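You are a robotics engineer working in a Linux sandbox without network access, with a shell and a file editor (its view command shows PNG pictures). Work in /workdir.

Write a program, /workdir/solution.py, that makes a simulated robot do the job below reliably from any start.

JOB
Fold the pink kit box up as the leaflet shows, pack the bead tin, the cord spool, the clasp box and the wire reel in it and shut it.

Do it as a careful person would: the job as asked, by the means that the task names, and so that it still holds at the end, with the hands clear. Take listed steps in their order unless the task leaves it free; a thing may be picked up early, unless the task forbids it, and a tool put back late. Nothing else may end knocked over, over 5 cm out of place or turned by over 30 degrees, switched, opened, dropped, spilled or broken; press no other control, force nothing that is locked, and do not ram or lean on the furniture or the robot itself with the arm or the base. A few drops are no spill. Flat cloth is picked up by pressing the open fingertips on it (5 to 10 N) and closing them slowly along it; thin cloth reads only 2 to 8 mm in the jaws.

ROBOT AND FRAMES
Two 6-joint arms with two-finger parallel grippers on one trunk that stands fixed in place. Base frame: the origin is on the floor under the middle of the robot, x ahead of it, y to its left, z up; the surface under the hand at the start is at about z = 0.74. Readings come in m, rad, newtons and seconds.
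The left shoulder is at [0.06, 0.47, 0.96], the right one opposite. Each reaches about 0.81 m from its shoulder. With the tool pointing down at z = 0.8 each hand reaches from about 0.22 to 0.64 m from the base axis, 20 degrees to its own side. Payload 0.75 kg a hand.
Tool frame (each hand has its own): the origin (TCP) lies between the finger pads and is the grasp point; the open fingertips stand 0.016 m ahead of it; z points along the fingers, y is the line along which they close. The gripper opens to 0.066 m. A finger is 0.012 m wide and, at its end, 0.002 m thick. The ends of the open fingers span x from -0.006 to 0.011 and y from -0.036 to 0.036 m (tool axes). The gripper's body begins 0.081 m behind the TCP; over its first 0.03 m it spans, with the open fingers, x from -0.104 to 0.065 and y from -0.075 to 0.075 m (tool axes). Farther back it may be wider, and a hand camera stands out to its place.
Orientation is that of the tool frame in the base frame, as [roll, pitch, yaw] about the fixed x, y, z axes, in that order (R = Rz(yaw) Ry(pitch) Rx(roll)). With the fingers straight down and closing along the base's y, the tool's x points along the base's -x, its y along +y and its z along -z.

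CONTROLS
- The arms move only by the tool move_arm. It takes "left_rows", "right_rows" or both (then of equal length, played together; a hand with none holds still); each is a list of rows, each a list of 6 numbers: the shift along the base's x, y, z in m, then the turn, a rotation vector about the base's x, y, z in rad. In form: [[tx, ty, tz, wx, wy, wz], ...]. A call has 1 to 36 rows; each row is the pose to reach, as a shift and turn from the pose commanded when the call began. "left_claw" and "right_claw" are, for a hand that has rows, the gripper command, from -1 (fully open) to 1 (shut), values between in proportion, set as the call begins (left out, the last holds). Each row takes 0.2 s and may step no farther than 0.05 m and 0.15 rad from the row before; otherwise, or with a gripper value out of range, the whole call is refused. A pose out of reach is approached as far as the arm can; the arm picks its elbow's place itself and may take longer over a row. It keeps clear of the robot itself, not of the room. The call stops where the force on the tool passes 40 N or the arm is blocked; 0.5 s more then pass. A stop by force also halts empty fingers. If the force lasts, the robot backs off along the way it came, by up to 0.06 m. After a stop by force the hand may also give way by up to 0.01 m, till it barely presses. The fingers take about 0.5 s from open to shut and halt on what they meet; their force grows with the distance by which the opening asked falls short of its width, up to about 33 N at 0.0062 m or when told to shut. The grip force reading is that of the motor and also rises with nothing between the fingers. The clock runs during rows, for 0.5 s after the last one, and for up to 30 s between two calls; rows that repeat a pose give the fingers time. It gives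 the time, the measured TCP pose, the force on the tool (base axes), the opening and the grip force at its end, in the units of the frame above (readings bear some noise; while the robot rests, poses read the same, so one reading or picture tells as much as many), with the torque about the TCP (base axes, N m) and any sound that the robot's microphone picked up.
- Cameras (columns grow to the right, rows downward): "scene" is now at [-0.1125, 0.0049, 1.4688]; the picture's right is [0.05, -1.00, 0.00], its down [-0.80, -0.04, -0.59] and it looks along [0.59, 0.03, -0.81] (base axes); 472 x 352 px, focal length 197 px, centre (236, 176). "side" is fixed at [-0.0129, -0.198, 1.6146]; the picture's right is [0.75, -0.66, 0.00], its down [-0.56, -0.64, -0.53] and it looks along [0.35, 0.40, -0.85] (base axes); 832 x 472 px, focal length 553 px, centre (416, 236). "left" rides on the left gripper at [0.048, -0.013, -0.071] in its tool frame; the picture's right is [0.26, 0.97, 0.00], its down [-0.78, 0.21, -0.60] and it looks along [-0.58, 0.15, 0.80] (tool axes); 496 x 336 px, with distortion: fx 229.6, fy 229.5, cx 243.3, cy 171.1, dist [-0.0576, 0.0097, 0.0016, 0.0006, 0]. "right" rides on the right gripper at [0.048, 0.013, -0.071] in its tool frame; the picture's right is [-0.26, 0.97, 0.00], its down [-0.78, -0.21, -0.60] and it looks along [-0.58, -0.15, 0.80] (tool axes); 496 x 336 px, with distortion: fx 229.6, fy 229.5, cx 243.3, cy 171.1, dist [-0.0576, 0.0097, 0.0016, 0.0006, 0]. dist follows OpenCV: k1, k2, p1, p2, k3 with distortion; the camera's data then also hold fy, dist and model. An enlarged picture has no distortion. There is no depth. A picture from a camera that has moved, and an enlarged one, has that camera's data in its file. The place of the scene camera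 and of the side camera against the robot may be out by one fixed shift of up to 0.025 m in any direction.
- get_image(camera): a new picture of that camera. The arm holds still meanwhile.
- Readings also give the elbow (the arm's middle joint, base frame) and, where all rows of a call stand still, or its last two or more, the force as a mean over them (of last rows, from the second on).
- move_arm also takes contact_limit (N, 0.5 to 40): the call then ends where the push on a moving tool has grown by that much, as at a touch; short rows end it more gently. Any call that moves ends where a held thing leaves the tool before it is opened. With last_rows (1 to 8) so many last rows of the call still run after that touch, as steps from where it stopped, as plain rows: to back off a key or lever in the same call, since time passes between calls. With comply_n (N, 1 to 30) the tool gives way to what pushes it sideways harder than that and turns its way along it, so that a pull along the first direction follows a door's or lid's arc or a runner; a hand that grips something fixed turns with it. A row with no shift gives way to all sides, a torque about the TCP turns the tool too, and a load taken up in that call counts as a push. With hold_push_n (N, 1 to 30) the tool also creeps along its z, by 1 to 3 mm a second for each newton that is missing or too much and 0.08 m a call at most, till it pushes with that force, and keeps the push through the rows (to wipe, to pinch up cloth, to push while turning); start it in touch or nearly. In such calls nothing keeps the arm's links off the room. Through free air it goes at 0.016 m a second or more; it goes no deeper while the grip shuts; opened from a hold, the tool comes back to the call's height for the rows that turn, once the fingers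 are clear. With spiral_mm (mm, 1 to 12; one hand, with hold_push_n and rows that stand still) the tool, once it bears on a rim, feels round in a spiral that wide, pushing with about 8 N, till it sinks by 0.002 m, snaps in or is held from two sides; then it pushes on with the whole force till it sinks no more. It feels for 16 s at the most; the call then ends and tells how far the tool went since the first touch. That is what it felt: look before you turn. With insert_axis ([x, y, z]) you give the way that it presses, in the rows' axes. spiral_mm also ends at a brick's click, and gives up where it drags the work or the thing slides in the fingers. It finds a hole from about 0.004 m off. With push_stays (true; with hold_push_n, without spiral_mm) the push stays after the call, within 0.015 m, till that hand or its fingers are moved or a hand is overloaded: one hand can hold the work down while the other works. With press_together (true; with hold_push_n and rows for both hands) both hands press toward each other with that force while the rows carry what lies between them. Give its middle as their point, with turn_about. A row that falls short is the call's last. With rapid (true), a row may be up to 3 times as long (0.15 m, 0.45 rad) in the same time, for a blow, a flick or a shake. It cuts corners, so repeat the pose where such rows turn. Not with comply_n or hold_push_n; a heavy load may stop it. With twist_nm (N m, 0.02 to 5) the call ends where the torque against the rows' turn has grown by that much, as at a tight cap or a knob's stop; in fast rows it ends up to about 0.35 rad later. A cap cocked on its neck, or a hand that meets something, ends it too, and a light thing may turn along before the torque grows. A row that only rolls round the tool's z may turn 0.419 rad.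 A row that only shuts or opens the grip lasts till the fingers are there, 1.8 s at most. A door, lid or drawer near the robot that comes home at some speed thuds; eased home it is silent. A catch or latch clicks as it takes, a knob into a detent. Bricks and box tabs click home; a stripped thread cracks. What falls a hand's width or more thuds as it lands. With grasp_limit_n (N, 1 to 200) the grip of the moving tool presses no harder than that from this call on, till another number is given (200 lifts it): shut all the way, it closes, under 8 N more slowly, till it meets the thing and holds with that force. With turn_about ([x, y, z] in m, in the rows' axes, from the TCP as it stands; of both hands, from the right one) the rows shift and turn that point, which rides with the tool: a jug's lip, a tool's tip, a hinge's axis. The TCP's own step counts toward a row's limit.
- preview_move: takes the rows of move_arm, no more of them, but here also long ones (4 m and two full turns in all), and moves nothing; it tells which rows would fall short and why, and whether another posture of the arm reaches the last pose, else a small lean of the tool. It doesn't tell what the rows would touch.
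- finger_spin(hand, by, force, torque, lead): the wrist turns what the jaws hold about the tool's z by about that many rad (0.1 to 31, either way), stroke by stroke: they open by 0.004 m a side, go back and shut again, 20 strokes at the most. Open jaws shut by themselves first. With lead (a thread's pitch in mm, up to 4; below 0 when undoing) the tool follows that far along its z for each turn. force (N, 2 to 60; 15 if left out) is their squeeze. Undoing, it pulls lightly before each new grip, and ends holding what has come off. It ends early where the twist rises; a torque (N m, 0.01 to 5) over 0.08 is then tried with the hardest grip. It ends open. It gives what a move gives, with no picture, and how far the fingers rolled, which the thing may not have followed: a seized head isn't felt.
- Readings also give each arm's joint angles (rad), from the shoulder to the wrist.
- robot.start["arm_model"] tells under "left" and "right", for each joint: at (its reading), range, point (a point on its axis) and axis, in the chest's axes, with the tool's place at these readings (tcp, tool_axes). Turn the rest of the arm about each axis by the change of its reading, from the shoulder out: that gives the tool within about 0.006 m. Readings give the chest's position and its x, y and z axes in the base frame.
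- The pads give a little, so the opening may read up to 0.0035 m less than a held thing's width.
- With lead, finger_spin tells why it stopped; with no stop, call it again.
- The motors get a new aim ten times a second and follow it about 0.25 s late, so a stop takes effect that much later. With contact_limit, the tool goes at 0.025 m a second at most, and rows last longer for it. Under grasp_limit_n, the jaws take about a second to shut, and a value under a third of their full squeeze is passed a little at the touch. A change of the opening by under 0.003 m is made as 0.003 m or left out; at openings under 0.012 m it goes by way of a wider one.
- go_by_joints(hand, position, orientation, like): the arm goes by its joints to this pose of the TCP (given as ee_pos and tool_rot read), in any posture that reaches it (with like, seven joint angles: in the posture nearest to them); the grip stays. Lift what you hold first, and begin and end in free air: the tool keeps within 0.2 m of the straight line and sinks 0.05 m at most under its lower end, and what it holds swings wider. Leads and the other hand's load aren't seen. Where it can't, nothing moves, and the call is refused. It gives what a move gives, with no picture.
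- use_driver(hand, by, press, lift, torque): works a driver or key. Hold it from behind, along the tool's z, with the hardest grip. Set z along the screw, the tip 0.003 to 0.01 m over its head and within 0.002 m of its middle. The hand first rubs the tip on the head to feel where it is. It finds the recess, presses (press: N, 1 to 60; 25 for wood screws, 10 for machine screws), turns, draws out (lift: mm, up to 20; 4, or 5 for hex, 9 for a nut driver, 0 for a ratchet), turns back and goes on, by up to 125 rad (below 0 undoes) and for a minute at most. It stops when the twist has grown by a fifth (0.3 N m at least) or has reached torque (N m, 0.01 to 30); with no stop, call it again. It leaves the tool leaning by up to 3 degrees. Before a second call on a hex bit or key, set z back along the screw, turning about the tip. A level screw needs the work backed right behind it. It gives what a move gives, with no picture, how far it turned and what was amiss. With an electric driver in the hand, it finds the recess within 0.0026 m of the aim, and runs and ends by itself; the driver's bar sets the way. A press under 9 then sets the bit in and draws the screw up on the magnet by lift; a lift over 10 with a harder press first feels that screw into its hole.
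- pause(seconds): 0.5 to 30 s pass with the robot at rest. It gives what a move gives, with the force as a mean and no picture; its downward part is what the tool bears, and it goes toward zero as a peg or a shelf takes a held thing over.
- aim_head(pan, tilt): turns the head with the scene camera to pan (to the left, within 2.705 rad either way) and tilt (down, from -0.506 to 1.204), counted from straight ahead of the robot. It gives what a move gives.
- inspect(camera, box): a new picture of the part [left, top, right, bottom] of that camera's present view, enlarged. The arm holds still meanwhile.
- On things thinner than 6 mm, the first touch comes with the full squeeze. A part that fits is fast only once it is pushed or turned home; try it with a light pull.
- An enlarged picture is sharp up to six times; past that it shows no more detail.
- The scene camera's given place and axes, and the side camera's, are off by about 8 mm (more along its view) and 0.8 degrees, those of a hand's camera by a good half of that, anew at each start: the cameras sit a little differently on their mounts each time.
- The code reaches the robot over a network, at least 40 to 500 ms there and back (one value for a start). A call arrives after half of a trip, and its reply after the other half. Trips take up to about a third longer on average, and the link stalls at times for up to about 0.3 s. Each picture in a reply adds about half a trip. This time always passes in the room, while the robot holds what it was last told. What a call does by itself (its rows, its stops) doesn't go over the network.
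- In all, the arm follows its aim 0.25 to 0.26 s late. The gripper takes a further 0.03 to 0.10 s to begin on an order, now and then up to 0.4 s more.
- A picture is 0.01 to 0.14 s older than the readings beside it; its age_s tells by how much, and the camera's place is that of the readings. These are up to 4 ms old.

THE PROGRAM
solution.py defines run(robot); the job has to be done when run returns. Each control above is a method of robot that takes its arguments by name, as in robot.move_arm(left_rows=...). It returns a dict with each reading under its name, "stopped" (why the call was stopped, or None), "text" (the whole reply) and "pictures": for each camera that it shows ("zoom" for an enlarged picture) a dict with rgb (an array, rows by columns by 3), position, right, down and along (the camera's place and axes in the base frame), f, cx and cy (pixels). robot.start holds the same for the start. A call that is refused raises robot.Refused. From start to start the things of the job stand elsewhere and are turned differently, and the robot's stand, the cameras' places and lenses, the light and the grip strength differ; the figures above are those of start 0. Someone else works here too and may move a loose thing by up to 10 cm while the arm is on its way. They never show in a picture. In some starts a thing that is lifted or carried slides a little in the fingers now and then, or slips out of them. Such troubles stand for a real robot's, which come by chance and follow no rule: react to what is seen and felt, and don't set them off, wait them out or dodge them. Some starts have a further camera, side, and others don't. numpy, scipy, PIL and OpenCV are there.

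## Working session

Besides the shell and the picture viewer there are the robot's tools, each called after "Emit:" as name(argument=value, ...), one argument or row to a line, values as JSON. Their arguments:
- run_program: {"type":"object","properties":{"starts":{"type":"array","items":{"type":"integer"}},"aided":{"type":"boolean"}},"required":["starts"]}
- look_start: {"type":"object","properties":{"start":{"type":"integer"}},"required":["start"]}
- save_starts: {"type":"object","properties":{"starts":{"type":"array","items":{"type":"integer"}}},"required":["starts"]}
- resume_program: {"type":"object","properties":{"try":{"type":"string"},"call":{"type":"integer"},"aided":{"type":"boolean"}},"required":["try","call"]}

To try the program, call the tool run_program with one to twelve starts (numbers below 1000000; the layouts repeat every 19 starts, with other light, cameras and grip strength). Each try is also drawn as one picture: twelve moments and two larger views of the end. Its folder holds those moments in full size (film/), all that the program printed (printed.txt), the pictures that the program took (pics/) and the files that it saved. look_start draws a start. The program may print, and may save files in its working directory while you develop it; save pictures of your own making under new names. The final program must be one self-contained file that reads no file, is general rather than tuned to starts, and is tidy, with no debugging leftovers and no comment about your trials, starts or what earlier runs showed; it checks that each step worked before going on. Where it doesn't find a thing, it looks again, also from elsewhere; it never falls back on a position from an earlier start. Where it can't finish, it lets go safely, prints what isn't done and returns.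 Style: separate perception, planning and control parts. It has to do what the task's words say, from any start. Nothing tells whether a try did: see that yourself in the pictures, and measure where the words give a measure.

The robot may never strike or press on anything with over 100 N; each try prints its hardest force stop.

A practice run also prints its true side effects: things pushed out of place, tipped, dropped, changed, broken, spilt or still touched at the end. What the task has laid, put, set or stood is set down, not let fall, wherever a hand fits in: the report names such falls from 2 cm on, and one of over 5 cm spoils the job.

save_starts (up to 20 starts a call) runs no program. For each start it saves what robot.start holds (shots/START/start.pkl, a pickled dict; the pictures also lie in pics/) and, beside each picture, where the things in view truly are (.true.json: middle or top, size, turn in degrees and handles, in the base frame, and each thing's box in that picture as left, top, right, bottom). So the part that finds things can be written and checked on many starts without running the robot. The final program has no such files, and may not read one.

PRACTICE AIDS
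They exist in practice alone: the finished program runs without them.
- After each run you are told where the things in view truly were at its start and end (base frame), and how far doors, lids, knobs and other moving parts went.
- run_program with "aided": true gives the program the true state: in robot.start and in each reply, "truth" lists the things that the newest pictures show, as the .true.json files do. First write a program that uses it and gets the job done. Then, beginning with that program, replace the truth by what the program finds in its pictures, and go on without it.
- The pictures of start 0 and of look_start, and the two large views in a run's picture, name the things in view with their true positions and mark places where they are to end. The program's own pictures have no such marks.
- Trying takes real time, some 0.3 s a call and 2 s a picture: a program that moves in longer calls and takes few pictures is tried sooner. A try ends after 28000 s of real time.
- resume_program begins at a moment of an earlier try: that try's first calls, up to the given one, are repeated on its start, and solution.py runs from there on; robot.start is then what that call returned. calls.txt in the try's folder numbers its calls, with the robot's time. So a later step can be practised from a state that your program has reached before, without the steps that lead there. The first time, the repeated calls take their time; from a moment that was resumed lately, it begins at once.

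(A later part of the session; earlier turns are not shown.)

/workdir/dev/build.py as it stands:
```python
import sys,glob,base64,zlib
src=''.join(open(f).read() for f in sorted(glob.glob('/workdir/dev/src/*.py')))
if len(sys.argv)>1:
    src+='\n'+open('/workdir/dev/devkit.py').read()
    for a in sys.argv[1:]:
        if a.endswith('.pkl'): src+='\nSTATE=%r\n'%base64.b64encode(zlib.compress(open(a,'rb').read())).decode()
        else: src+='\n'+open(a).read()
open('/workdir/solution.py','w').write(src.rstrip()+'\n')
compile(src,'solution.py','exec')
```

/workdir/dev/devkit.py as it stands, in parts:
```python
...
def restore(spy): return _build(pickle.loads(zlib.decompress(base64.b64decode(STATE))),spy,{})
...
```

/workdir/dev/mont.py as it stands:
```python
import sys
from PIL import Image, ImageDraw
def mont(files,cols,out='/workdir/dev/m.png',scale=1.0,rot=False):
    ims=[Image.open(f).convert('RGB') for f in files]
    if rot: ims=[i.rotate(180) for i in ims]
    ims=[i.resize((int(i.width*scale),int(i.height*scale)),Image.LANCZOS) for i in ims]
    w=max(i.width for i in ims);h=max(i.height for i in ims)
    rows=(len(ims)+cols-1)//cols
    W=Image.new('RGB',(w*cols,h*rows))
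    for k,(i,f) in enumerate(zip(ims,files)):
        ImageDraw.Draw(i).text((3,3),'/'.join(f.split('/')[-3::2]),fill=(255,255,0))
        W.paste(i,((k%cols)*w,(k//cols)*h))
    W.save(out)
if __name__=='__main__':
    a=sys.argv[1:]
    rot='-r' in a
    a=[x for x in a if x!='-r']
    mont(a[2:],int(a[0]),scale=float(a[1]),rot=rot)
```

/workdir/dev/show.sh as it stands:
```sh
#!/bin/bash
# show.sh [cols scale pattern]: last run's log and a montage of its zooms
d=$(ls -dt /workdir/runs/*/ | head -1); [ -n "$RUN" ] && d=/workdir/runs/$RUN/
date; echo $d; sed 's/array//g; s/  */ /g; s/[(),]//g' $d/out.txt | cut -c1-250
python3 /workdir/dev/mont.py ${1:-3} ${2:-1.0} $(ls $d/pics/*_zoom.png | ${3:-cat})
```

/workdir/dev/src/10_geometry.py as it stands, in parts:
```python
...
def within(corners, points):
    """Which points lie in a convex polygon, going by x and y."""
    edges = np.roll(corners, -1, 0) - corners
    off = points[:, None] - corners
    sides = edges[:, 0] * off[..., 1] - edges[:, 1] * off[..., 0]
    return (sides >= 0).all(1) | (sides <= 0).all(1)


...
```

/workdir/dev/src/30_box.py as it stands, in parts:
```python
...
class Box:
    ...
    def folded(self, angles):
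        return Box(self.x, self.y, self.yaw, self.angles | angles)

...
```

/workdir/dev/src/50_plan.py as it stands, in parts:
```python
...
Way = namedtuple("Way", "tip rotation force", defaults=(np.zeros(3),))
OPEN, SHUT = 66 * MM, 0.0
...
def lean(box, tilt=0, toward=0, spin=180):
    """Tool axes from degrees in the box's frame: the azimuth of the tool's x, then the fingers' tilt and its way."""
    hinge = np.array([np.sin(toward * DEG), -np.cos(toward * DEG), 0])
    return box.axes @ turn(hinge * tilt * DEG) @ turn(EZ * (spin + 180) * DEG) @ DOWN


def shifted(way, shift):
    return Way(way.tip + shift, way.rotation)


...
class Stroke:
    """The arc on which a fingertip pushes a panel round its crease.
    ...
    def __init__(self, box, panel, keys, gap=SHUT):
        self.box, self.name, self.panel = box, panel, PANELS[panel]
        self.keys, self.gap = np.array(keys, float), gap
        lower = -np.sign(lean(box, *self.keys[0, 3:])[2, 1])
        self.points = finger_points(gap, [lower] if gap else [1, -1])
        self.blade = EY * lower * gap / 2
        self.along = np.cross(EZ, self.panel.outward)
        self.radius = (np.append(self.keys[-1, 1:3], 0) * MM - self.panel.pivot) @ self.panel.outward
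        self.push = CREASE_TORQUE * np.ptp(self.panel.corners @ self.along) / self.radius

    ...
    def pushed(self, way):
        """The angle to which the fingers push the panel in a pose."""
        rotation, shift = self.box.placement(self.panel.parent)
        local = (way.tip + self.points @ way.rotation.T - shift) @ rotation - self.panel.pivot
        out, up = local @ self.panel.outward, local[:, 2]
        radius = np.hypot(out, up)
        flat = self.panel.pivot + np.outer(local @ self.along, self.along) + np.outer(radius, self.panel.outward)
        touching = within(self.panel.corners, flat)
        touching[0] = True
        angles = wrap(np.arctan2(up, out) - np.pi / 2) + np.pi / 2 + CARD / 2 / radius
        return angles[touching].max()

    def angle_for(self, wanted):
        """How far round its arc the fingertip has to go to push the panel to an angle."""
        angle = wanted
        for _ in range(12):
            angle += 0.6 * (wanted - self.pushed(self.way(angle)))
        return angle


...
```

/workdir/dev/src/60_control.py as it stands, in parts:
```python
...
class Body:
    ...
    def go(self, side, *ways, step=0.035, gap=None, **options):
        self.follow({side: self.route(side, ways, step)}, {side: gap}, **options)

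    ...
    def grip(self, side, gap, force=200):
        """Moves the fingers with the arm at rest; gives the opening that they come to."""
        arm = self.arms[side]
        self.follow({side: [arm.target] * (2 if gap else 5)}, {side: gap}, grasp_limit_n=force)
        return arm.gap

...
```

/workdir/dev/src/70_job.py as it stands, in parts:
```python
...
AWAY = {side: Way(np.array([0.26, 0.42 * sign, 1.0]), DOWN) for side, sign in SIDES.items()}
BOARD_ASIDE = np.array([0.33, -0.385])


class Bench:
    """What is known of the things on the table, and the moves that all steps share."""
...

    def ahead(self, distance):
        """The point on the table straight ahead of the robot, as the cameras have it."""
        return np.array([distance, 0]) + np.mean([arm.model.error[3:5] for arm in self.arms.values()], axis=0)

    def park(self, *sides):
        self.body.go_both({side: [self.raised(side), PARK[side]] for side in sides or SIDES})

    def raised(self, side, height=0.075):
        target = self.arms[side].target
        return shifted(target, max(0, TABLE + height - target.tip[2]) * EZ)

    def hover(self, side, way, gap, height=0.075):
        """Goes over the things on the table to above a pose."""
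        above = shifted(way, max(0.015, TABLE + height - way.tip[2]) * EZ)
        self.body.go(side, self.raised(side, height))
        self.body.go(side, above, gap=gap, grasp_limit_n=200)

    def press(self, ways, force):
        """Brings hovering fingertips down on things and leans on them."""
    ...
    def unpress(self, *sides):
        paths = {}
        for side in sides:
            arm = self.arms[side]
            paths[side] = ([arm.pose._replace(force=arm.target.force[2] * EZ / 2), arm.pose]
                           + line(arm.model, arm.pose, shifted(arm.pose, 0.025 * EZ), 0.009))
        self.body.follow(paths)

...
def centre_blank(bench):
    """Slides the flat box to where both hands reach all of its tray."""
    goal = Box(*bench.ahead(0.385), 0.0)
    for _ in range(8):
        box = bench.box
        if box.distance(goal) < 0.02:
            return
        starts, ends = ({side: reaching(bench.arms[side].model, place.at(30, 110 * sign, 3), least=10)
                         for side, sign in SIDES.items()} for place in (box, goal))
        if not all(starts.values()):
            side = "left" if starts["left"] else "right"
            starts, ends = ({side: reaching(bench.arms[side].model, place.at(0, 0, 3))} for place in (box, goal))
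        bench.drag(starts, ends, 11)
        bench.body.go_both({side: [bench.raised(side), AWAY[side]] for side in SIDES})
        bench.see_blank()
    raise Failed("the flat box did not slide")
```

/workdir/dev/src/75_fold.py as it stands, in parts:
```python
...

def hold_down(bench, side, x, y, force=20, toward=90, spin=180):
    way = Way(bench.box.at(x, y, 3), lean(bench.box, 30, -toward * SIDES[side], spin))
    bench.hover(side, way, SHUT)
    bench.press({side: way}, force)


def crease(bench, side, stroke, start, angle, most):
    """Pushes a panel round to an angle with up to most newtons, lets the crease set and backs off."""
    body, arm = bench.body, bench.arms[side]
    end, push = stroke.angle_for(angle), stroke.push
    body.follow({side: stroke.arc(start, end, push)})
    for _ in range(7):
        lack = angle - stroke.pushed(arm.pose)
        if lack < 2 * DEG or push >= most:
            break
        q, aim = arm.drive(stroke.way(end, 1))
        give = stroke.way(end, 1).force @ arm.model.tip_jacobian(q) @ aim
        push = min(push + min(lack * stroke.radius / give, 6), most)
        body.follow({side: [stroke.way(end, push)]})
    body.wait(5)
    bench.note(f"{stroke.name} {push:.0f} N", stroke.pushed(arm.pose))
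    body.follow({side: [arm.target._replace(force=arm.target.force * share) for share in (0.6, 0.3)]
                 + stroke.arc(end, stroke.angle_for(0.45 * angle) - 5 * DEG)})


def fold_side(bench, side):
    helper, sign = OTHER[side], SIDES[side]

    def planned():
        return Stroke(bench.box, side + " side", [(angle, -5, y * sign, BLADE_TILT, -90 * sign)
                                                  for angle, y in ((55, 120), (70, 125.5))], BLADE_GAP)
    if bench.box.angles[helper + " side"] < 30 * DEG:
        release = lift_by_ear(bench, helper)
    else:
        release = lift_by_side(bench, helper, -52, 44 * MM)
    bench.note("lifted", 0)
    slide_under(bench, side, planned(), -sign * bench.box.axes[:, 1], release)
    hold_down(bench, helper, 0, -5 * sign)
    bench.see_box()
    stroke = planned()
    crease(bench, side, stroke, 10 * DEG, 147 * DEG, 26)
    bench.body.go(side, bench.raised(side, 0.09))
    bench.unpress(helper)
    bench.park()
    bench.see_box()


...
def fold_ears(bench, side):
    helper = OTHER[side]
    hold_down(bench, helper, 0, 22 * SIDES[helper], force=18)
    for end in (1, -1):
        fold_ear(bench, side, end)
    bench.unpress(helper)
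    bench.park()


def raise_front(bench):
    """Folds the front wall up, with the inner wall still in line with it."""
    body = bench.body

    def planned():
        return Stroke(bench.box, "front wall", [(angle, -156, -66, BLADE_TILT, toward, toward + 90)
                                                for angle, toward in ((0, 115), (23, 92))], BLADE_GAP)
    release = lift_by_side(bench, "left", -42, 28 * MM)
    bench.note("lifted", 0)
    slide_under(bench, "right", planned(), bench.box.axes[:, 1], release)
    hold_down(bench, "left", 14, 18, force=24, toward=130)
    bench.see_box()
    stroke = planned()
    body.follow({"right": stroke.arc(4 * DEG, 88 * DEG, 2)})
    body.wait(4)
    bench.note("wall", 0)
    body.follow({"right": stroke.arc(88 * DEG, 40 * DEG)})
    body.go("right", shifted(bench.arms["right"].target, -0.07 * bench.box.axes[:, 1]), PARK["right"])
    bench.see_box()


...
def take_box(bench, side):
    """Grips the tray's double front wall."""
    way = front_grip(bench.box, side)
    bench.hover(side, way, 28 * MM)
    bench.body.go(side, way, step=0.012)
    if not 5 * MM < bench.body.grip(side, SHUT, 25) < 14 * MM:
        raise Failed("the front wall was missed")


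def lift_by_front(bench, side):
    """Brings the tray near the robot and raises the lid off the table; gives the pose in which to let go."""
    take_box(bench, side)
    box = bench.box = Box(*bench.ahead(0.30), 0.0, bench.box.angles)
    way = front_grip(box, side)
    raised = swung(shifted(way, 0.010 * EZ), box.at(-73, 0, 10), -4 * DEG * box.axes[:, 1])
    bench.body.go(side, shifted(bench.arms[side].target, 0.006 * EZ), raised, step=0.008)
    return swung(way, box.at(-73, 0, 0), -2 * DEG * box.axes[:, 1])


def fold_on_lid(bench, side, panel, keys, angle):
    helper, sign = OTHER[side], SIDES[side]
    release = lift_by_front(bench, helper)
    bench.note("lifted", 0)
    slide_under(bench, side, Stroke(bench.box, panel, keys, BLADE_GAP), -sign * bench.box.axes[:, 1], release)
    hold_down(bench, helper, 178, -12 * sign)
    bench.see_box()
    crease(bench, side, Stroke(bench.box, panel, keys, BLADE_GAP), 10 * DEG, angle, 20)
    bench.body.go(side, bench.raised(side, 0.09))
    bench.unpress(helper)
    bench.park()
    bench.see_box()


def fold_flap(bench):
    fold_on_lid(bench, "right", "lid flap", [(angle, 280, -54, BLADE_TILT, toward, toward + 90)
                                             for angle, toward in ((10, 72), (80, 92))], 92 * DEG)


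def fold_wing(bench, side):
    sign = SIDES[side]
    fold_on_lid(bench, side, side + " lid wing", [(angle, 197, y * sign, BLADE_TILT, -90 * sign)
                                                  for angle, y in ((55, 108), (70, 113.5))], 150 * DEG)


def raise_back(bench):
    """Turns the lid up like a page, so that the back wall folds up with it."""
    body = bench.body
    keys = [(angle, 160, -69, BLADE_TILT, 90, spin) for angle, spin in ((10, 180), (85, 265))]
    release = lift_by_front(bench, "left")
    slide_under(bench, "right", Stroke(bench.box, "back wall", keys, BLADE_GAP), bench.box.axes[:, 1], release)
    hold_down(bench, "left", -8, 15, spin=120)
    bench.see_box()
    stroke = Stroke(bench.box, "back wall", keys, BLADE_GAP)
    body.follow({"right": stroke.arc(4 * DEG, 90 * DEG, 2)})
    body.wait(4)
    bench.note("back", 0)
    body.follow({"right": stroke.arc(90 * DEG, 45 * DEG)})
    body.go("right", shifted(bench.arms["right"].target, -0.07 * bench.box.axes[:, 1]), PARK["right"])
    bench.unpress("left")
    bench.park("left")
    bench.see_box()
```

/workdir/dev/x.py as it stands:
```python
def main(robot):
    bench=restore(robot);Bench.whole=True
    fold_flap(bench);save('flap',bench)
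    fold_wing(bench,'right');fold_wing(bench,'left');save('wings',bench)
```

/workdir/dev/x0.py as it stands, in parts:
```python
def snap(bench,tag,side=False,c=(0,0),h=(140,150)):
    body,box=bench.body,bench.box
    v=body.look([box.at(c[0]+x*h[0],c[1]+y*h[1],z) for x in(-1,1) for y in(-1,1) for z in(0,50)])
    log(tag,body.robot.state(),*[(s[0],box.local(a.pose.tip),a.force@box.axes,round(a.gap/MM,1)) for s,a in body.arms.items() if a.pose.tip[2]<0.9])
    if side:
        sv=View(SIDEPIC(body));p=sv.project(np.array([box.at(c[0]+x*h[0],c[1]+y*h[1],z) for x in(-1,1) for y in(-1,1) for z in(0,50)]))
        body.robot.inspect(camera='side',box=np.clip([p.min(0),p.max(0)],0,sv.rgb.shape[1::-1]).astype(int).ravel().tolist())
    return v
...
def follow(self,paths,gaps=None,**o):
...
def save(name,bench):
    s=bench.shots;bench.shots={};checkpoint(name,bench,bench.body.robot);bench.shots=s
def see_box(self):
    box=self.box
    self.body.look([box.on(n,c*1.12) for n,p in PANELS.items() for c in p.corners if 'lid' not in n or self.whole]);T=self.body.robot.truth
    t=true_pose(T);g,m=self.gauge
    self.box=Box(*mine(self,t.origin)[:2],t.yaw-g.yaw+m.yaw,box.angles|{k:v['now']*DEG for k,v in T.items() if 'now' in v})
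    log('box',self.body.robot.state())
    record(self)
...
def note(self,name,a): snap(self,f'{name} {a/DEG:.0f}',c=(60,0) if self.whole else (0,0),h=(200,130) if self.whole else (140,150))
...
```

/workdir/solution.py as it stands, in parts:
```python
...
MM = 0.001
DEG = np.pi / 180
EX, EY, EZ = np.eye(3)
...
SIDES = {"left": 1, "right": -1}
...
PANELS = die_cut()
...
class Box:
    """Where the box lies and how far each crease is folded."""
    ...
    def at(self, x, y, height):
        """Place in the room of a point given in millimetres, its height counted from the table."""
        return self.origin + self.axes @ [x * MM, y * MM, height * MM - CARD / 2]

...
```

View /workdir/dev/m.png

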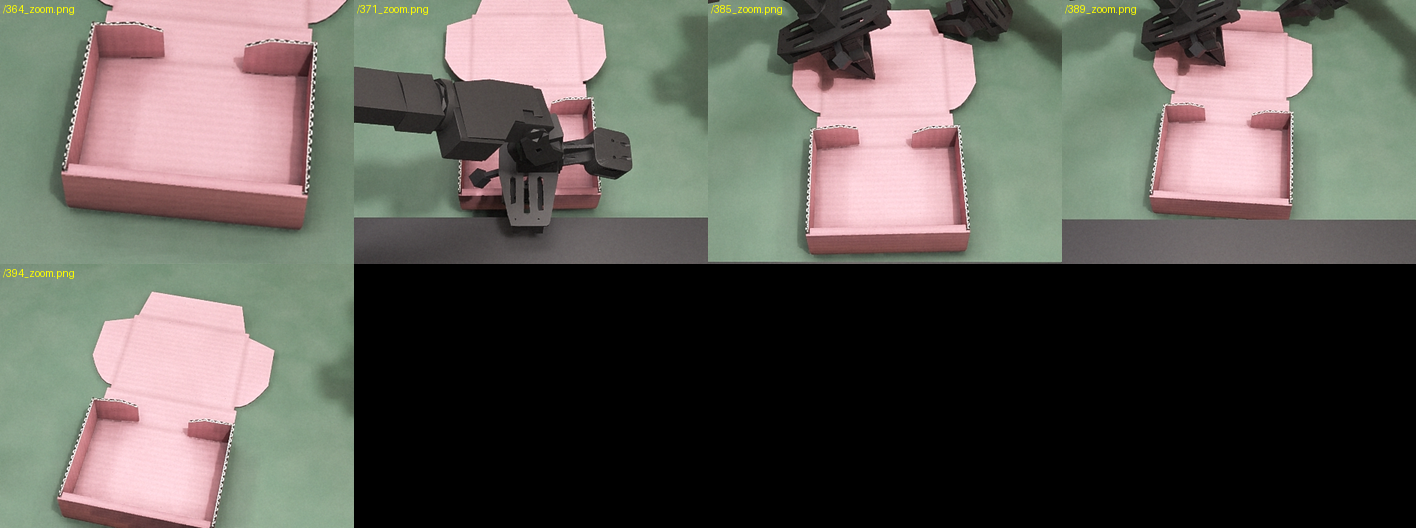

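```bash
cd /workdir && python3 - <<'E'
p='dev/src/75_fold.py';s=open(p).read()
a=s.index('def hold_down(');b=s.index('def crease(')
s=s[:a]+'''def hold_down(bench, side, x, y, rotation, gap=SHUT, force=20):
    way = Way(bench.box.at(x, y, 3), rotation)
    bench.hover(side, way, gap)
    bench.press({side: way}, force)


'''+s[b:]
s=s.replace('hold_down(bench, helper, 0, -5 * sign)','hold_down(bench, helper, 0, -5 * sign, lean(bench.box, 30, 90 * sign))')
s=s.replace('hold_down(bench, helper, 0, 22 * SIDES[helper], force=18)','hold_down(bench, helper, 0, 22 * SIDES[helper], lean(bench.box, 30, 90 * SIDES[side]))')
s=s.replace('hold_down(bench, "left", 14, 18, force=24, toward=130)','hold_down(bench, "left", 14, 18, lean(bench.box, 30, -130), force=24)')
s=s.replace('hold_down(bench, helper, 178, -12 * sign)','hold_down(bench, helper, *hold, lean(bench.box, 30, 90 * sign, -90 * sign), 50 * MM)')
s=s.replace('hold_down(bench, "left", -8, 15, spin=120)','hold_down(bench, "left", -8, -10, lean(bench.box, 20, -90, 90), 50 * MM)')
s=s.replace('def fold_on_lid(bench, side, panel, keys, angle):','def fold_on_lid(bench, side, panel, keys, angle, hold):')
s=s.replace('''10 * DEG, angle, 20)
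    bench.body.go(side, bench.raised(side, 0.09))''','''10 * DEG, angle, 20)
    bench.body.go(side, shifted(bench.arms[side].target, 0.035 * sign * bench.box.axes[:, 1]), step=0.012)
    bench.body.go(side, bench.raised(side, 0.09))''')
s=s.replace("(80, 92))], 92 * DEG)","(80, 92))], 92 * DEG, (172, -30))").replace("(70, 113.5))], 150 * DEG)","(70, 113.5))], 150 * DEG, (178, -12 * sign))")
s=s.replace("bench.ahead(0.30)","bench.ahead(0.31)").replace("bench.hover(side, way, 28 * MM)","bench.hover(side, way, 24 * MM)")
open(p,'w').write(s)
E
python3 dev/build.py dev/x0.py dev/x.py runs/041_start7/ck_tray.pkl
```

```text
(no output)
```

Emit:
resume_program(
  try="041_start7",
  call=313,
  aided=true,
)

```text
start 7: the program ran to its end; ended at 762 s after 87 calls; force stops 0; side effects: kit board was pushed out of place; picture: runs/043_start7/film.png
truly, at the start (base frame, m): pink kit box middle [0.348, 0.189, 0.741], turned -125.0 degrees; bead tin middle [0.381, -0.132, 0.759], turned -5.0 degrees; pink kit box inside top [0.349, 0.188, 0.743], turned -125.0 degrees; cord spool middle [0.302, -0.125, 0.759], turned -5.0 degrees; clasp box middle [0.294, -0.204, 0.759], turned -5.0 degrees; wire reel middle [0.374, -0.212, 0.758], turned -5.0 degrees; pink kit box right side middle [0.284, 0.099, 0.741], turned to 0.0 degrees (shut 90.0, open 0.0); pink kit box right back ear middle [0.361, 0.044, 0.741], turned to 0.0 degrees (shut 90.0, open 0.0); pink kit box back wall middle [0.425, 0.134, 0.741], turned to -0.0 degrees (shut 90.0, open 0.0); goods board middle [0.338, -0.168, 0.745], turned -5.0 degrees; pink kit box right front ear middle [0.204, 0.155, 0.741], turned to -0.0 degrees (shut 90.0, open 0.0); pink kit box front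 wall middle [0.27, 0.244, 0.741], turned to -0.0 degrees (shut 90.0, open 0.0); pink kit box right lid wing middle [0.443, -0.002, 0.741], turned to 0.0 degrees (shut 90.0, open 0.0); pink kit box wall top middle [0.248, 0.259, 0.741], turned to -0.0 degrees (shut 90.0, open 0.0); pink kit box lid middle [0.499, 0.081, 0.741], turned to 0.0 degrees (shut 90.0, open 0.0); pink kit box left side middle [0.411, 0.278, 0.741], turned to 0.0 degrees (shut 90.0, open 0.0)
truly, at the end (base frame, m): pink kit box middle [0.314, 0.004, 0.742], turned -91.0 degrees; bead tin middle [0.367, -0.331, 0.759], turned -5.0 degrees; pink kit box inside top [0.315, 0.004, 0.743], turned -91.0 degrees; cord spool middle [0.287, -0.324, 0.759], turned -5.0 degrees; clasp box middle [0.28, -0.404, 0.759], turned -5.0 degrees; wire reel middle [0.36, -0.41, 0.758], turned -5.0 degrees; goods board middle [0.323, -0.367, 0.745], turned -5.0 degrees; pink kit box right side middle [0.313, -0.083, 0.765], turned to 88.8 degrees (shut 90.0, open 0.0); pink kit box left side middle [0.315, 0.091, 0.765], turned to 88.8 degrees (shut 90.0, open 0.0); pink kit box right back ear middle [0.381, -0.057, 0.765], turned to 91.2 degrees (shut 90.0, open 0.0); pink kit box left front ear middle [0.246, 0.062, 0.766], turned to 89.6 degrees (shut 90.0, open 0.0); pink kit box left back ear middle [0.386, 0.064, 0.765], turned to 82.9 degrees (shut 90.0, open 0.0); pink kit box right lid wing middle [0.501, -0.081, 0.759], turned to 87.9 degrees (shut 90.0, open 0.0); pink kit box wall top middle [0.245, 0.005, 0.789], turned to 80.2 degrees (shut 90.0, open 0.0); pink kit box left lid wing middle [0.503, 0.085, 0.759], turned to 87.3 degrees (shut 90.0, open 0.0); pink kit box inner wall middle [0.249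, 0.004, 0.767], turned to 98.8 degrees (shut 90.0, open 0.0)
truly, parts that move: pink kit box right side turns from 90 (shut) to 0 (open) degrees: 0 at the start, 0 to 88.9 on the way, 88.8 at the end; pink kit box right back ear turns from 90 (shut) to 0 (open) degrees: 0 at the start, 0 to 91.4 on the way, 91.2 at the end; pink kit box back wall turns from 90 (shut) to 0 (open) degrees: -0 at the start, -1.1 to 2.4 on the way, -0 at the end; pink kit box right front ear turns from 90 (shut) to 0 (open) degrees: -0 at the start, -0 to -0 on the way, -0 at the end; pink kit box front wall turns from 90 (shut) to 0 (open) degrees: -0 at the start, -0 to 89.8 on the way, 89.5 at the end; pink kit box right lid wing turns from 90 (shut) to 0 (open) degrees: 0 at the start, 0 to 149.6 on the way, 87.9 at the end; pink kit box wall top turns from 90 (shut) to 0 (open) degrees: -0 at the start, -0 to 81 on the way, 80.2 at the end; pink kit box lid turns from 90 (shut) to 0 (open) degrees: 0 at the start, -0.7 to 5.8 on the way, 0 at the end
```

```bash
cd /workdir && dev/show.sh 4 0.75 "tail -n 12"
```

```text
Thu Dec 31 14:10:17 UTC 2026
/workdir/runs/043_start7/
lifted 0 [319 t608] fw=90 iw=100 lbe=83 lfe=90 ls=89 rbe=91 rs=89 wt=81 [0.308 0.002 0.757] 0.0 tilt 4 'l' [-71.7 8.8 34.2] [ 2.4 -7.2 -3.6] 8.6
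box [333 t630] iw=99 lbe=83 ls=89 l=3 lf=15 rbe=91 rs=89 [0.31 0.004 0.742] 2.0 tilt 0
lid flap 7 N 95 [336 t638] iw=99 lbe=83 ls=89 lf=96 rbe=91 rs=89 [0.309 0.004 0.742] 2.0 tilt 0 'l' [178.9 -28.3 6. ] [-1.5 1.1 17.1] 50.6 'r' [256.8 -38.1 52.2] [-3.2 -7.  -0.2] 57.0
 !! clearance -5 right rail left d405 call 337
box [342 t654] iw=99 lbe=83 lfe=90 ls=89 rbe=91 rs=89 wt=80 [0.299 0.016 0.742] -3.0 tilt 0
CHECKPOINT flap call 342
lifted 0 [348 t665] fw=90 iw=100 lbe=83 lfe=90 ls=89 rbe=91 rs=89 wt=81 [0.309 0.006 0.756] 1.0 tilt 4 'l' [-71.1 12.  33.2] [-1.2 5.9 1.1] 8.6
box [362 t686] iw=99 lbe=83 llw=2 ls=89 lf=55 rbe=91 rlw=19 rs=89 [0.31 0.006 0.742] 0.0 tilt 0
right lid wing 5 N 151 [365 t696] iw=99 lbe=83 llw=2 ls=89 lf=55 rbe=91 rlw=150 rs=89 [0.31 0.007 0.742] 0.0 tilt 0 'l' [183.9 11.3 5.8] [-3.1 1.5 16.6] 50.2 'r' [198.3 -39.8 38.7] [-5.  -5.8 4.4] 56.3
box [371 t708] iw=99 lbe=83 lfe=90 llw=2 ls=89 rbe=91 rlw=88 rs=89 wt=80 [0.31 0.007 0.742] 0.0 tilt 0
lifted 0 [377 t719] bw=-1 fw=90 iw=100 lbe=83 lfe=90 ls=89 rbe=91 rs=89 wt=81 [0.31 0.004 0.757] 0.0 tilt 4 'r' [-72.2 -9.8 32.5] [ 3.2 7.  -3.4] 8.6
box [391 t740] iw=99 lbe=83 llw=14 ls=89 lf=55 rbe=91 rlw=88 rs=89 [0.312 0.003 0.742] 0.0 tilt 0
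left lid wing 5 N 151 [394 t749] iw=99 lbe=83 llw=149 ls=89 lf=55 rbe=91 rlw=88 rs=89 [0.313 0.003 0.742] -1.0 tilt 0 'l' [197.9 39.6 38.7] [-2.4 5.5 3.7] 55.7 'r' [182.  -10.9 4.9] [ 2.  2.5 17.7] 50.6
box [400 t761] iw=99 lbe=83 lfe=90 llw=87 ls=89 rbe=91 rlw=88 rs=89 wt=80 [0.314 0.004 0.742] -1.0 tilt 0
CHECKPOINT wings call 400
```

View /workdir/dev/m.png

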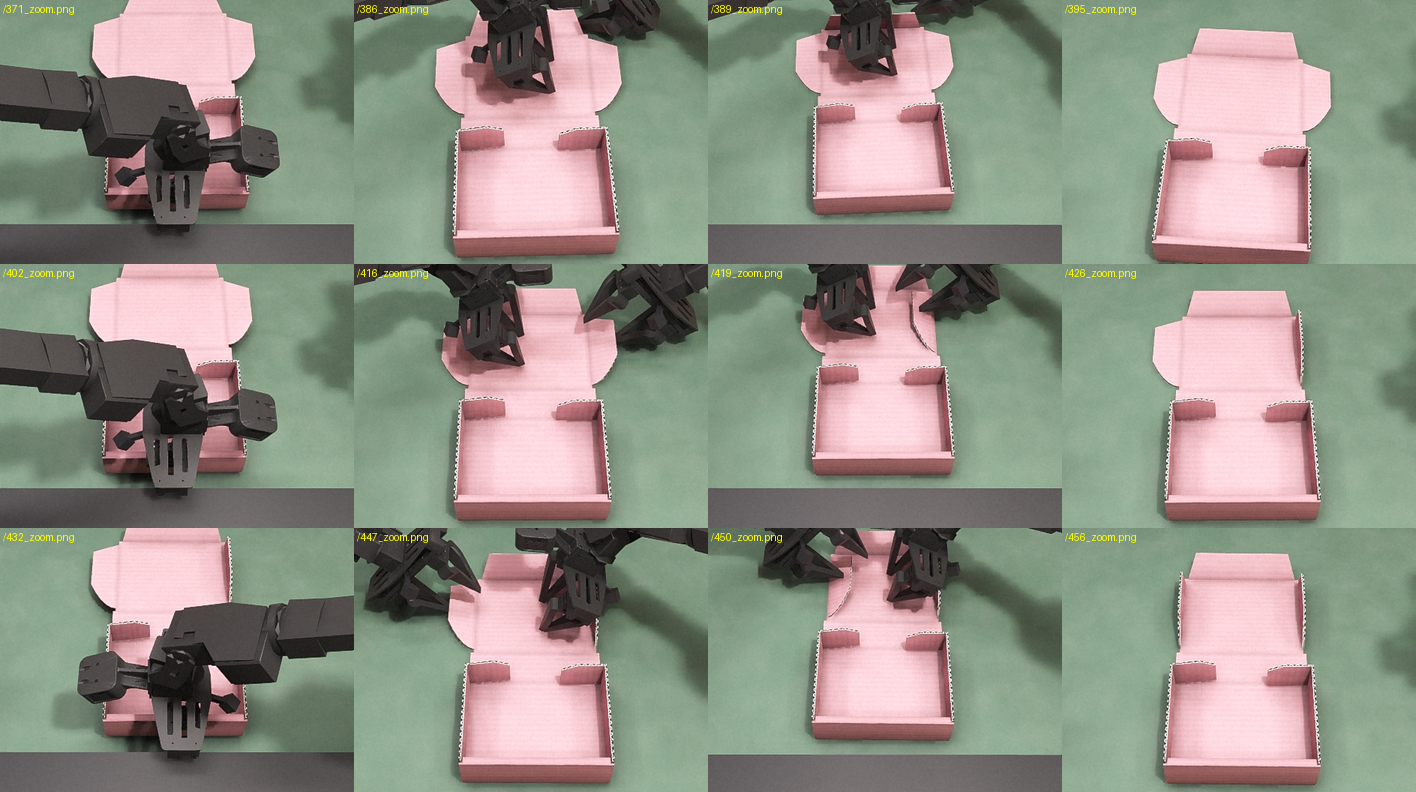

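```bash
cd /workdir && python3 - <<'E'
p='dev/src/50_plan.py';s=open(p).read()
s=s.replace('''        self.radius = (np.append(self.keys[-1, 1:3], 0) * MM - self.panel.pivot) @ self.panel.outward
''','''        spot = np.append(self.keys[-1, 1:3], 0) * MM
        self.face = next(panel.corners for panel in PANELS.values() if within(panel.corners, spot[None]))
        self.radius = (spot - self.panel.pivot) @ self.panel.outward
''')
s=s.replace("touching = within(self.panel.corners, flat)","touching = within(self.face, flat)")
s=s.replace('''    def angle_for(self, wanted):''','''    def pushing(self, degrees, push=0.0):
        """Poses in which the fingers push the panel to these angles."""
        return [self.way(self.angle_for(angle * DEG), push) for angle in degrees]

    def angle_for(self, wanted):''')
open(p,'w').write(s)
p='dev/src/75_fold.py';s=open(p).read()
s=s.replace("((10, 72), (80, 92))], 92 * DEG, (172, -30))","((10, 78), (45, 92))], 92 * DEG, (168, -18))")
open(p,'w').write(s)
open('dev/src/85_shut.py','w').write('''# ======================================================================== the job: shutting


def shut_lid(bench):
    body, box = bench.body, bench.box
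    hold = Way(box.at(-68.3, 5, 36), lean(box, 58, -90, 90))
    bench.hover("left", hold, 24 * MM)
    body.go("left", hold, step=0.012)
    body.grip("left", SHUT, 25)
    box = bench.box = Box(*bench.ahead(0.35), 0.0, box.angles)
    hold = Way(box.at(-68.3, 5, 36), lean(box, 58, -90, 90))
    body.go("left", hold, hold._replace(force=-12 * EZ), step=0.008)
    bench.see_box()
    box = bench.box
    keys = [(0, 175, -62, 50, 103, 193), (70, 175, -56, 42, 95, 185)]
    back = Stroke(box, "back wall", keys[:1])
    lid = Stroke(box.folded({"back wall": 89 * DEG}), "lid", keys)
    start = back.pushing([box.angles["back wall"] / DEG - 6])[0]
    beside = shifted(start, -0.04 * box.axes[:, 1])
    bench.hover("right", beside, SHUT)
    body.go("right", beside, start, step=0.015)
    body.follow({"right": back.pushing(np.linspace(box.angles["back wall"] / DEG, 89, 10), 1.5)})
    bench.note("back", 0)
    body.follow({"right": lid.pushing(range(0, 41, 5), 3)})
    snap(bench, "lid 40", True)
    body.follow({"right": lid.pushing(range(43, 56, 3), 2)})
    snap(bench, "lid 55", True)
    body.go("left", hold)
    body.grip("left", 24 * MM)
    body.go("left", shifted(hold, -0.12 * hold.rotation[:, 2]), step=0.015)
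    bench.note("free", 0)
    body.follow({"right": lid.pushing(range(58, 68, 3), 2)})
    snap(bench, "lid 67", True)
    save("ajar", bench)
    bench.see_box()

    def flap(lid_angle):
        return Stroke(bench.box.folded({"lid": lid_angle * DEG}), "lid flap", [(0, 276, -45, 25, -35)])
    now = bench.box.angles["lid"] / DEG
    start = flap(now).pushing([bench.box.angles["lid flap"] / DEG - 15])[0]
    bench.hover("left", start, SHUT, 0.11)
    body.go("left", start, step=0.012)
    for angles in (range(50, 81, 6), range(86, 105, 6)):
        body.follow({"left": flap(now).pushing(angles, 3)})
        snap(bench, "flap", True)
    steps = np.arange(2, 11, 2)
    body.follow({"left": [flap(now + more).pushing([104], 3)[0] for more in steps], "right": lid.pushing(67 + steps, 2)})
    snap(bench, "tucked", True)
    body.go("left", shifted(bench.arms["left"].target, 0.012 * (EZ - box.axes[:, 0])), step=0.004)
    bench.park("left")
    body.follow({"right": lid.pushing(range(79, 92, 3), 4)})
    snap(bench, "down", True)
    bench.park("right")
    snap(bench, "let go", True)
    way = Way(bench.box.at(-48, 0, 51), lean(bench.box, 15, 90))
    bench.hover("right", way, SHUT)
    bench.press({"right": way}, 15)
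    snap(bench, "pressed", True)
    bench.unpress("right")
    bench.park("right")
    bench.see_box()


''')
open('dev/x.py','w').write('''def main(robot):
    bench=restore(robot);Bench.whole=True
    raise_back(bench);save('back',bench)
    shut_lid(bench)
''')
E
python3 dev/build.py dev/x0.py dev/x.py runs/043_start7/ck_wings.pkl
```

```text
(no output)
```

Emit:
resume_program(
  try="043_start7",
  call=400,
  aided=true,
)

```text
start 7: the program ran to its end; ended at 829 s after 31 calls; force stops 0; side effects: kit board was pushed out of place; picture: runs/044_start7/film.png
truly, at the start (base frame, m): pink kit box middle [0.348, 0.189, 0.741], turned -125.0 degrees; bead tin middle [0.381, -0.132, 0.759], turned -5.0 degrees; pink kit box inside top [0.349, 0.188, 0.743], turned -125.0 degrees; cord spool middle [0.302, -0.125, 0.759], turned -5.0 degrees; clasp box middle [0.294, -0.204, 0.759], turned -5.0 degrees; wire reel middle [0.374, -0.212, 0.758], turned -5.0 degrees; pink kit box right side middle [0.284, 0.099, 0.741], turned to 0.0 degrees (shut 90.0, open 0.0); pink kit box right back ear middle [0.361, 0.044, 0.741], turned to 0.0 degrees (shut 90.0, open 0.0); pink kit box back wall middle [0.425, 0.134, 0.741], turned to -0.0 degrees (shut 90.0, open 0.0); goods board middle [0.338, -0.168, 0.745], turned -5.0 degrees; pink kit box right front ear middle [0.204, 0.155, 0.741], turned to -0.0 degrees (shut 90.0, open 0.0); pink kit box front wall middle [0.27, 0.244, 0.741], turned to -0.0 degrees (shut 90.0, open 0.0); pink kit box right lid wing middle [0.443, -0.002, 0.741], turned to 0.0 degrees (shut 90.0, open 0.0); pink kit box wall top middle [0.248, 0.259, 0.741], turned to -0.0 degrees (shut 90.0, open 0.0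); pink kit box lid middle [0.499, 0.081, 0.741], turned to 0.0 degrees (shut 90.0, open 0.0); pink kit box left side middle [0.411, 0.278, 0.741], turned to 0.0 degrees (shut 90.0, open 0.0)
truly, at the end (base frame, m): pink kit box middle [0.309, 0.004, 0.741], turned -88.0 degrees; bead tin middle [0.367, -0.331, 0.759], turned -5.0 degrees; pink kit box inside top [0.311, 0.004, 0.743], turned -88.0 degrees; cord spool middle [0.287, -0.324, 0.759], turned -5.0 degrees; clasp box middle [0.28, -0.404, 0.759], turned -5.0 degrees; wire reel middle [0.36, -0.41, 0.758], turned -5.0 degrees; pink kit box wall top middle [0.241, 0.002, 0.789], turned to 79.9 degrees (shut 90.0, open 0.0); pink kit box inner wall middle [0.245, 0.002, 0.767], turned to 99.1 degrees (shut 90.0, open 0.0); pink kit box front wall middle [0.237, 0.002, 0.765], turned to 89.5 degrees (shut 90.0, open 0.0); pink kit box left front ear middle [0.239, 0.06, 0.766], turned to 89.6 degrees (shut 90.0, open 0.0); pink kit box left side middle [0.307, 0.091, 0.765], turned to 88.8 degrees (shut 90.0, open 0.0); pink kit box right side middle [0.312, -0.083, 0.765], turned to 88.8 degrees (shut 90.0, open 0.0); pink kit box left back ear middle [0.378, 0.066, 0.765], turned to 84.9 degrees (shut 90.0, open 0.0); pink kit box right back ear middle [0.379, -0.055, 0.765], turned to 91.1 degrees (shut 90.0, open 0.0); pink kit box back wall middle [0.398, 0.006, 0.757], turned to 42.0 degrees (shut 90.0, open 0.0); goods board middle [0.323, -0.367, 0.745], turned -5.0 degrees
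truly, parts that move: pink kit box right side turns from 90 (shut) to 0 (open) degrees: 0 at the start, 0 to 88.9 on the way, 88.8 at the end; pink kit box right back ear turns from 90 (shut) to 0 (open) degrees: 0 at the start, 0 to 91.4 on the way, 91.1 at the end; pink kit box back wall turns from 90 (shut) to 0 (open) degrees: -0 at the start, -1.1 to 88.4 on the way, 42 at the end; pink kit box right front ear turns from 90 (shut) to 0 (open) degrees: -0 at the start, -0 to -0 on the way, -0 at the end; pink kit box front wall turns from 90 (shut) to 0 (open) degrees: -0 at the start, -0 to 90 on the way, 89.5 at the end; pink kit box right lid wing turns from 90 (shut) to 0 (open) degrees: 0 at the start, 0 to 149.6 on the way, 87.8 at the end; pink kit box wall top turns from 90 (shut) to 0 (open) degrees: -0 at the start, -0 to 81 on the way, 79.9 at the end; pink kit box lid turns from 90 (shut) to 0 (open) degrees: 0 at the start, -0.7 to 5.8 on the way, 0.4 at the end
EXC
```

```bash
cd /workdir && dev/show.sh 5 0.55 "tail -n 25"
```

```text
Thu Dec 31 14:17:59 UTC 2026
/workdir/runs/044_start7/
box [419 t792] bw=8 fw=90 iw=99 lfe=90 ls=89 l=3 rbe=91 rlw=88 rs=89 wt=80 [0.309 0.004 0.741] 2.0 tilt 0
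 !! clearance 3 right finger1 left d405 call 420
back 0 [422 t802] bw=88 fw=90 iw=99 lfe=90 ls=89 l=3 rbe=91 rlw=88 rs=89 wt=80 [0.309 0.004 0.741] 2.0 tilt 0 'l' [-4.6 -7.8 5.3] [-1.5 -3.6 16.8] 50.6 'r' [ 45.  -67.9 90.8] [ 7.4 3.6 -5. ] 56.0
 !! clearance 3 right finger1 left d405 call 423
box [427 t817] iw=99 lbe=85 lfe=90 llw=87 ls=89 rbe=91 rlw=88 rs=89 wt=80 [0.309 0.004 0.741] 2.0 tilt 0
CHECKPOINT back call 427
 !! clearance 4 left rail deck call 431
 >> 431 left hand out of reach approached as far as the arm can: row 2 row 2: the arm would meet the robot's body; short by 0.004 m and 0.0 rad
Traceback most recent call last:
 File "solution.py" line 1268 in run
 try: mainSpyrobot
 ~~~~^^^^^^^^^^^^
 File "solution.py" line 1366 in main
 shut_lidbench
 ~~~~~~~~^^^^^^^
 File "solution.py" line 1169 in shut_lid
 body.go"left" hold step=0.012
 ~~~~~~~^^^^^^^^^^^^^^^^^^^^^^^^^^
 File "solution.py" line 730 in go
 self.follow{side: self.routeside ways step} {side: gap} **options
 ~~~~~~~~~~~^^^^^^^^^^^^^^^^^^^^^^^^^^^^^^^^^^^^^^^^^^^^^^^^^^^^^^^^^^^^^^
 File "solution.py" line 1326 in follow
 _followselfpathsgaps**o
 ~~~~~~~^^^^^^^^^^^^^^^^^^^^^
 File "solution.py" line 699 in follow
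 played = self.play{side: poses[:MOST_ROWS] for side poses in aims.items} options carrying
 File "solution.py" line 722 in play
 raise Failedf"a move was cut short: {why}"
<run_path>.Failed: a move was cut short: out of reach
```

View /workdir/dev/m.png

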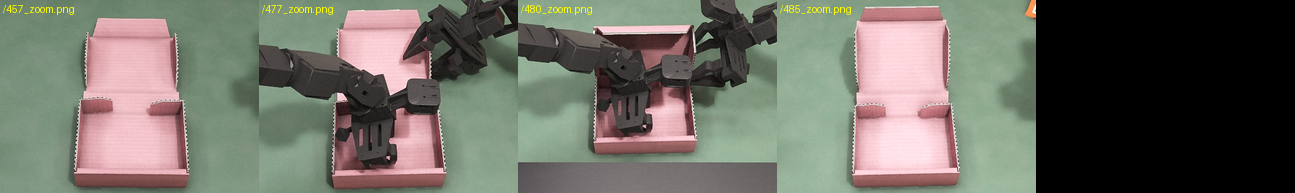

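```bash
cd /workdir && python3 - <<'E'
p='dev/src/75_fold.py';s=open(p).read()
s=s.replace('''def lift_by_front(bench, side):
    """Brings the tray near the robot and raises the lid off the table; gives the pose in which to let go."""''','''def lift_by_front(bench, side, spot):
    """Brings the tray to a spot and raises the lid off the table; gives the pose in which to let go."""''')
s=s.replace("Box(*bench.ahead(0.31), 0.0, bench.box.angles)","Box(*bench.spot(*spot), 0.0, bench.box.angles)")
s=s.replace("release = lift_by_front(bench, helper)","release = lift_by_front(bench, helper, LID_SPOT)")
s=s.replace('release = lift_by_front(bench, "left")','release = lift_by_front(bench, "left", PACKING_SPOT)')
s=s.replace('hold_down(bench, "left", -8, -10, lean','hold_down(bench, "left", -8, 5, lean')
open(p,'w').write(s)
p='dev/src/70_job.py';s=open(p).read()
s=s.replace('''    def ahead(self, distance):
        """The point on the table straight ahead of the robot, as the cameras have it."""
        return np.array([distance, 0])''','''    def spot(self, x, y):
        """A point on the table that is given from the robot, as the cameras have it."""
        return np.array([x, y])''')
s=s.replace("bench.ahead(0.385)","bench.spot(*TRAY_SPOT)")
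s=s.replace("BOARD_ASIDE = np.array([0.33, -0.385])","BOARD_ASIDE = np.array([0.33, -0.385])\nTRAY_SPOT, LID_SPOT, PACKING_SPOT = (0.385, 0.0), (0.31, 0.0), (0.35, -0.03)")
open(p,'w').write(s)
p='dev/src/85_shut.py';s=open(p).read()
s=s.replace("bench.ahead(0.35)","bench.spot(*PACKING_SPOT)")
open(p,'w').write(s)
E
grep -n "ahead(" dev/src/*.py; python3 dev/build.py dev/x0.py dev/x.py runs/043_start7/ck_wings.pkl
```

```text
(no output)
```

Emit:
resume_program(
  try="043_start7",
  call=400,
  aided=true,
)

```text
start 7: the program ran to its end; ended at 901 s after 84 calls; force stops 0; side effects: kit board was pushed out of place; picture: runs/045_start7/film.png
truly, at the start (base frame, m): pink kit box middle [0.348, 0.189, 0.741], turned -125.0 degrees; bead tin middle [0.381, -0.132, 0.759], turned -5.0 degrees; pink kit box inside top [0.349, 0.188, 0.743], turned -125.0 degrees; cord spool middle [0.302, -0.125, 0.759], turned -5.0 degrees; clasp box middle [0.294, -0.204, 0.759], turned -5.0 degrees; wire reel middle [0.374, -0.212, 0.758], turned -5.0 degrees; pink kit box right side middle [0.284, 0.099, 0.741], turned to 0.0 degrees (shut 90.0, open 0.0); pink kit box right back ear middle [0.361, 0.044, 0.741], turned to 0.0 degrees (shut 90.0, open 0.0); pink kit box back wall middle [0.425, 0.134, 0.741], turned to -0.0 degrees (shut 90.0, open 0.0); goods board middle [0.338, -0.168, 0.745], turned -5.0 degrees; pink kit box right front ear middle [0.204, 0.155, 0.741], turned to -0.0 degrees (shut 90.0, open 0.0); pink kit box front wall middle [0.27, 0.244, 0.741], turned to -0.0 degrees (shut 90.0, open 0.0); pink kit box right lid wing middle [0.443, -0.002, 0.741], turned to 0.0 degrees (shut 90.0, open 0.0); pink kit box wall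 top middle [0.248, 0.259, 0.741], turned to -0.0 degrees (shut 90.0, open 0.0); pink kit box lid middle [0.499, 0.081, 0.741], turned to 0.0 degrees (shut 90.0, open 0.0); pink kit box left side middle [0.411, 0.278, 0.741], turned to 0.0 degrees (shut 90.0, open 0.0)
truly, at the end (base frame, m): pink kit box middle [0.333, 0.027, 0.741], turned -106.0 degrees; bead tin middle [0.367, -0.331, 0.759], turned -5.0 degrees; pink kit box inside top [0.334, 0.026, 0.743], turned -106.0 degrees; cord spool middle [0.287, -0.324, 0.759], turned -5.0 degrees; clasp box middle [0.28, -0.404, 0.759], turned -5.0 degrees; wire reel middle [0.36, -0.41, 0.758], turned -5.0 degrees; goods board middle [0.323, -0.367, 0.745], turned -5.0 degrees; pink kit box right lid wing middle [0.444, -0.092, 0.836], turned to 87.7 degrees (shut 90.0, open 0.0); pink kit box left side middle [0.358, 0.11, 0.765], turned to 88.8 degrees (shut 90.0, open 0.0); pink kit box right side middle [0.308, -0.056, 0.765], turned to 88.8 degrees (shut 90.0, open 0.0); pink kit box right back ear middle [0.381, -0.05, 0.765], turned to 91.1 degrees (shut 90.0, open 0.0); pink kit box wall top middle [0.267, 0.046, 0.789], turned to 79.3 degrees (shut 90.0, open 0.0); pink kit box front wall middle [0.264, 0.047, 0.765], turned to 89.5 degrees (shut 90.0, open 0.0); pink kit box inner wall middle [0.271, 0.045, 0.767], turned to 99.7 degrees (shut 90.0, open 0.0); pink kit box left back ear middle [0.418, 0.065, 0.765], turned to 84.7 degrees (shut 90.0, open 0.0); pink kit box left lid wing middle [0.491, 0.067, 0.836], turned to 85.4 degrees (shut 90.0, open 0.0)
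truly, parts that move: pink kit box right side turns from 90 (shut) to 0 (open) degrees: 0 at the start, 0 to 88.8 on the way, 88.8 at the end; pink kit box right back ear turns from 90 (shut) to 0 (open) degrees: 0 at the start, 0 to 91.3 on the way, 91.1 at the end; pink kit box back wall turns from 90 (shut) to 0 (open) degrees: -0 at the start, -1 to 90.6 on the way, 40.6 at the end; pink kit box right front ear turns from 90 (shut) to 0 (open) degrees: -0 at the start, -0 to -0 on the way, -0 at the end; pink kit box front wall turns from 90 (shut) to 0 (open) degrees: -0 at the start, -0 to 90.5 on the way, 89.5 at the end; pink kit box right lid wing turns from 90 (shut) to 0 (open) degrees: 0 at the start, 0 to 87.9 on the way, 87.7 at the end; pink kit box wall top turns from 90 (shut) to 0 (open) degrees: -0 at the start, -0 to 80.3 on the way, 79.3 at the end; pink kit box lid turns from 90 (shut) to 0 (open) degrees: 0 at the start, -0.1 to 23.1 on the way, 7.8 at the end
```

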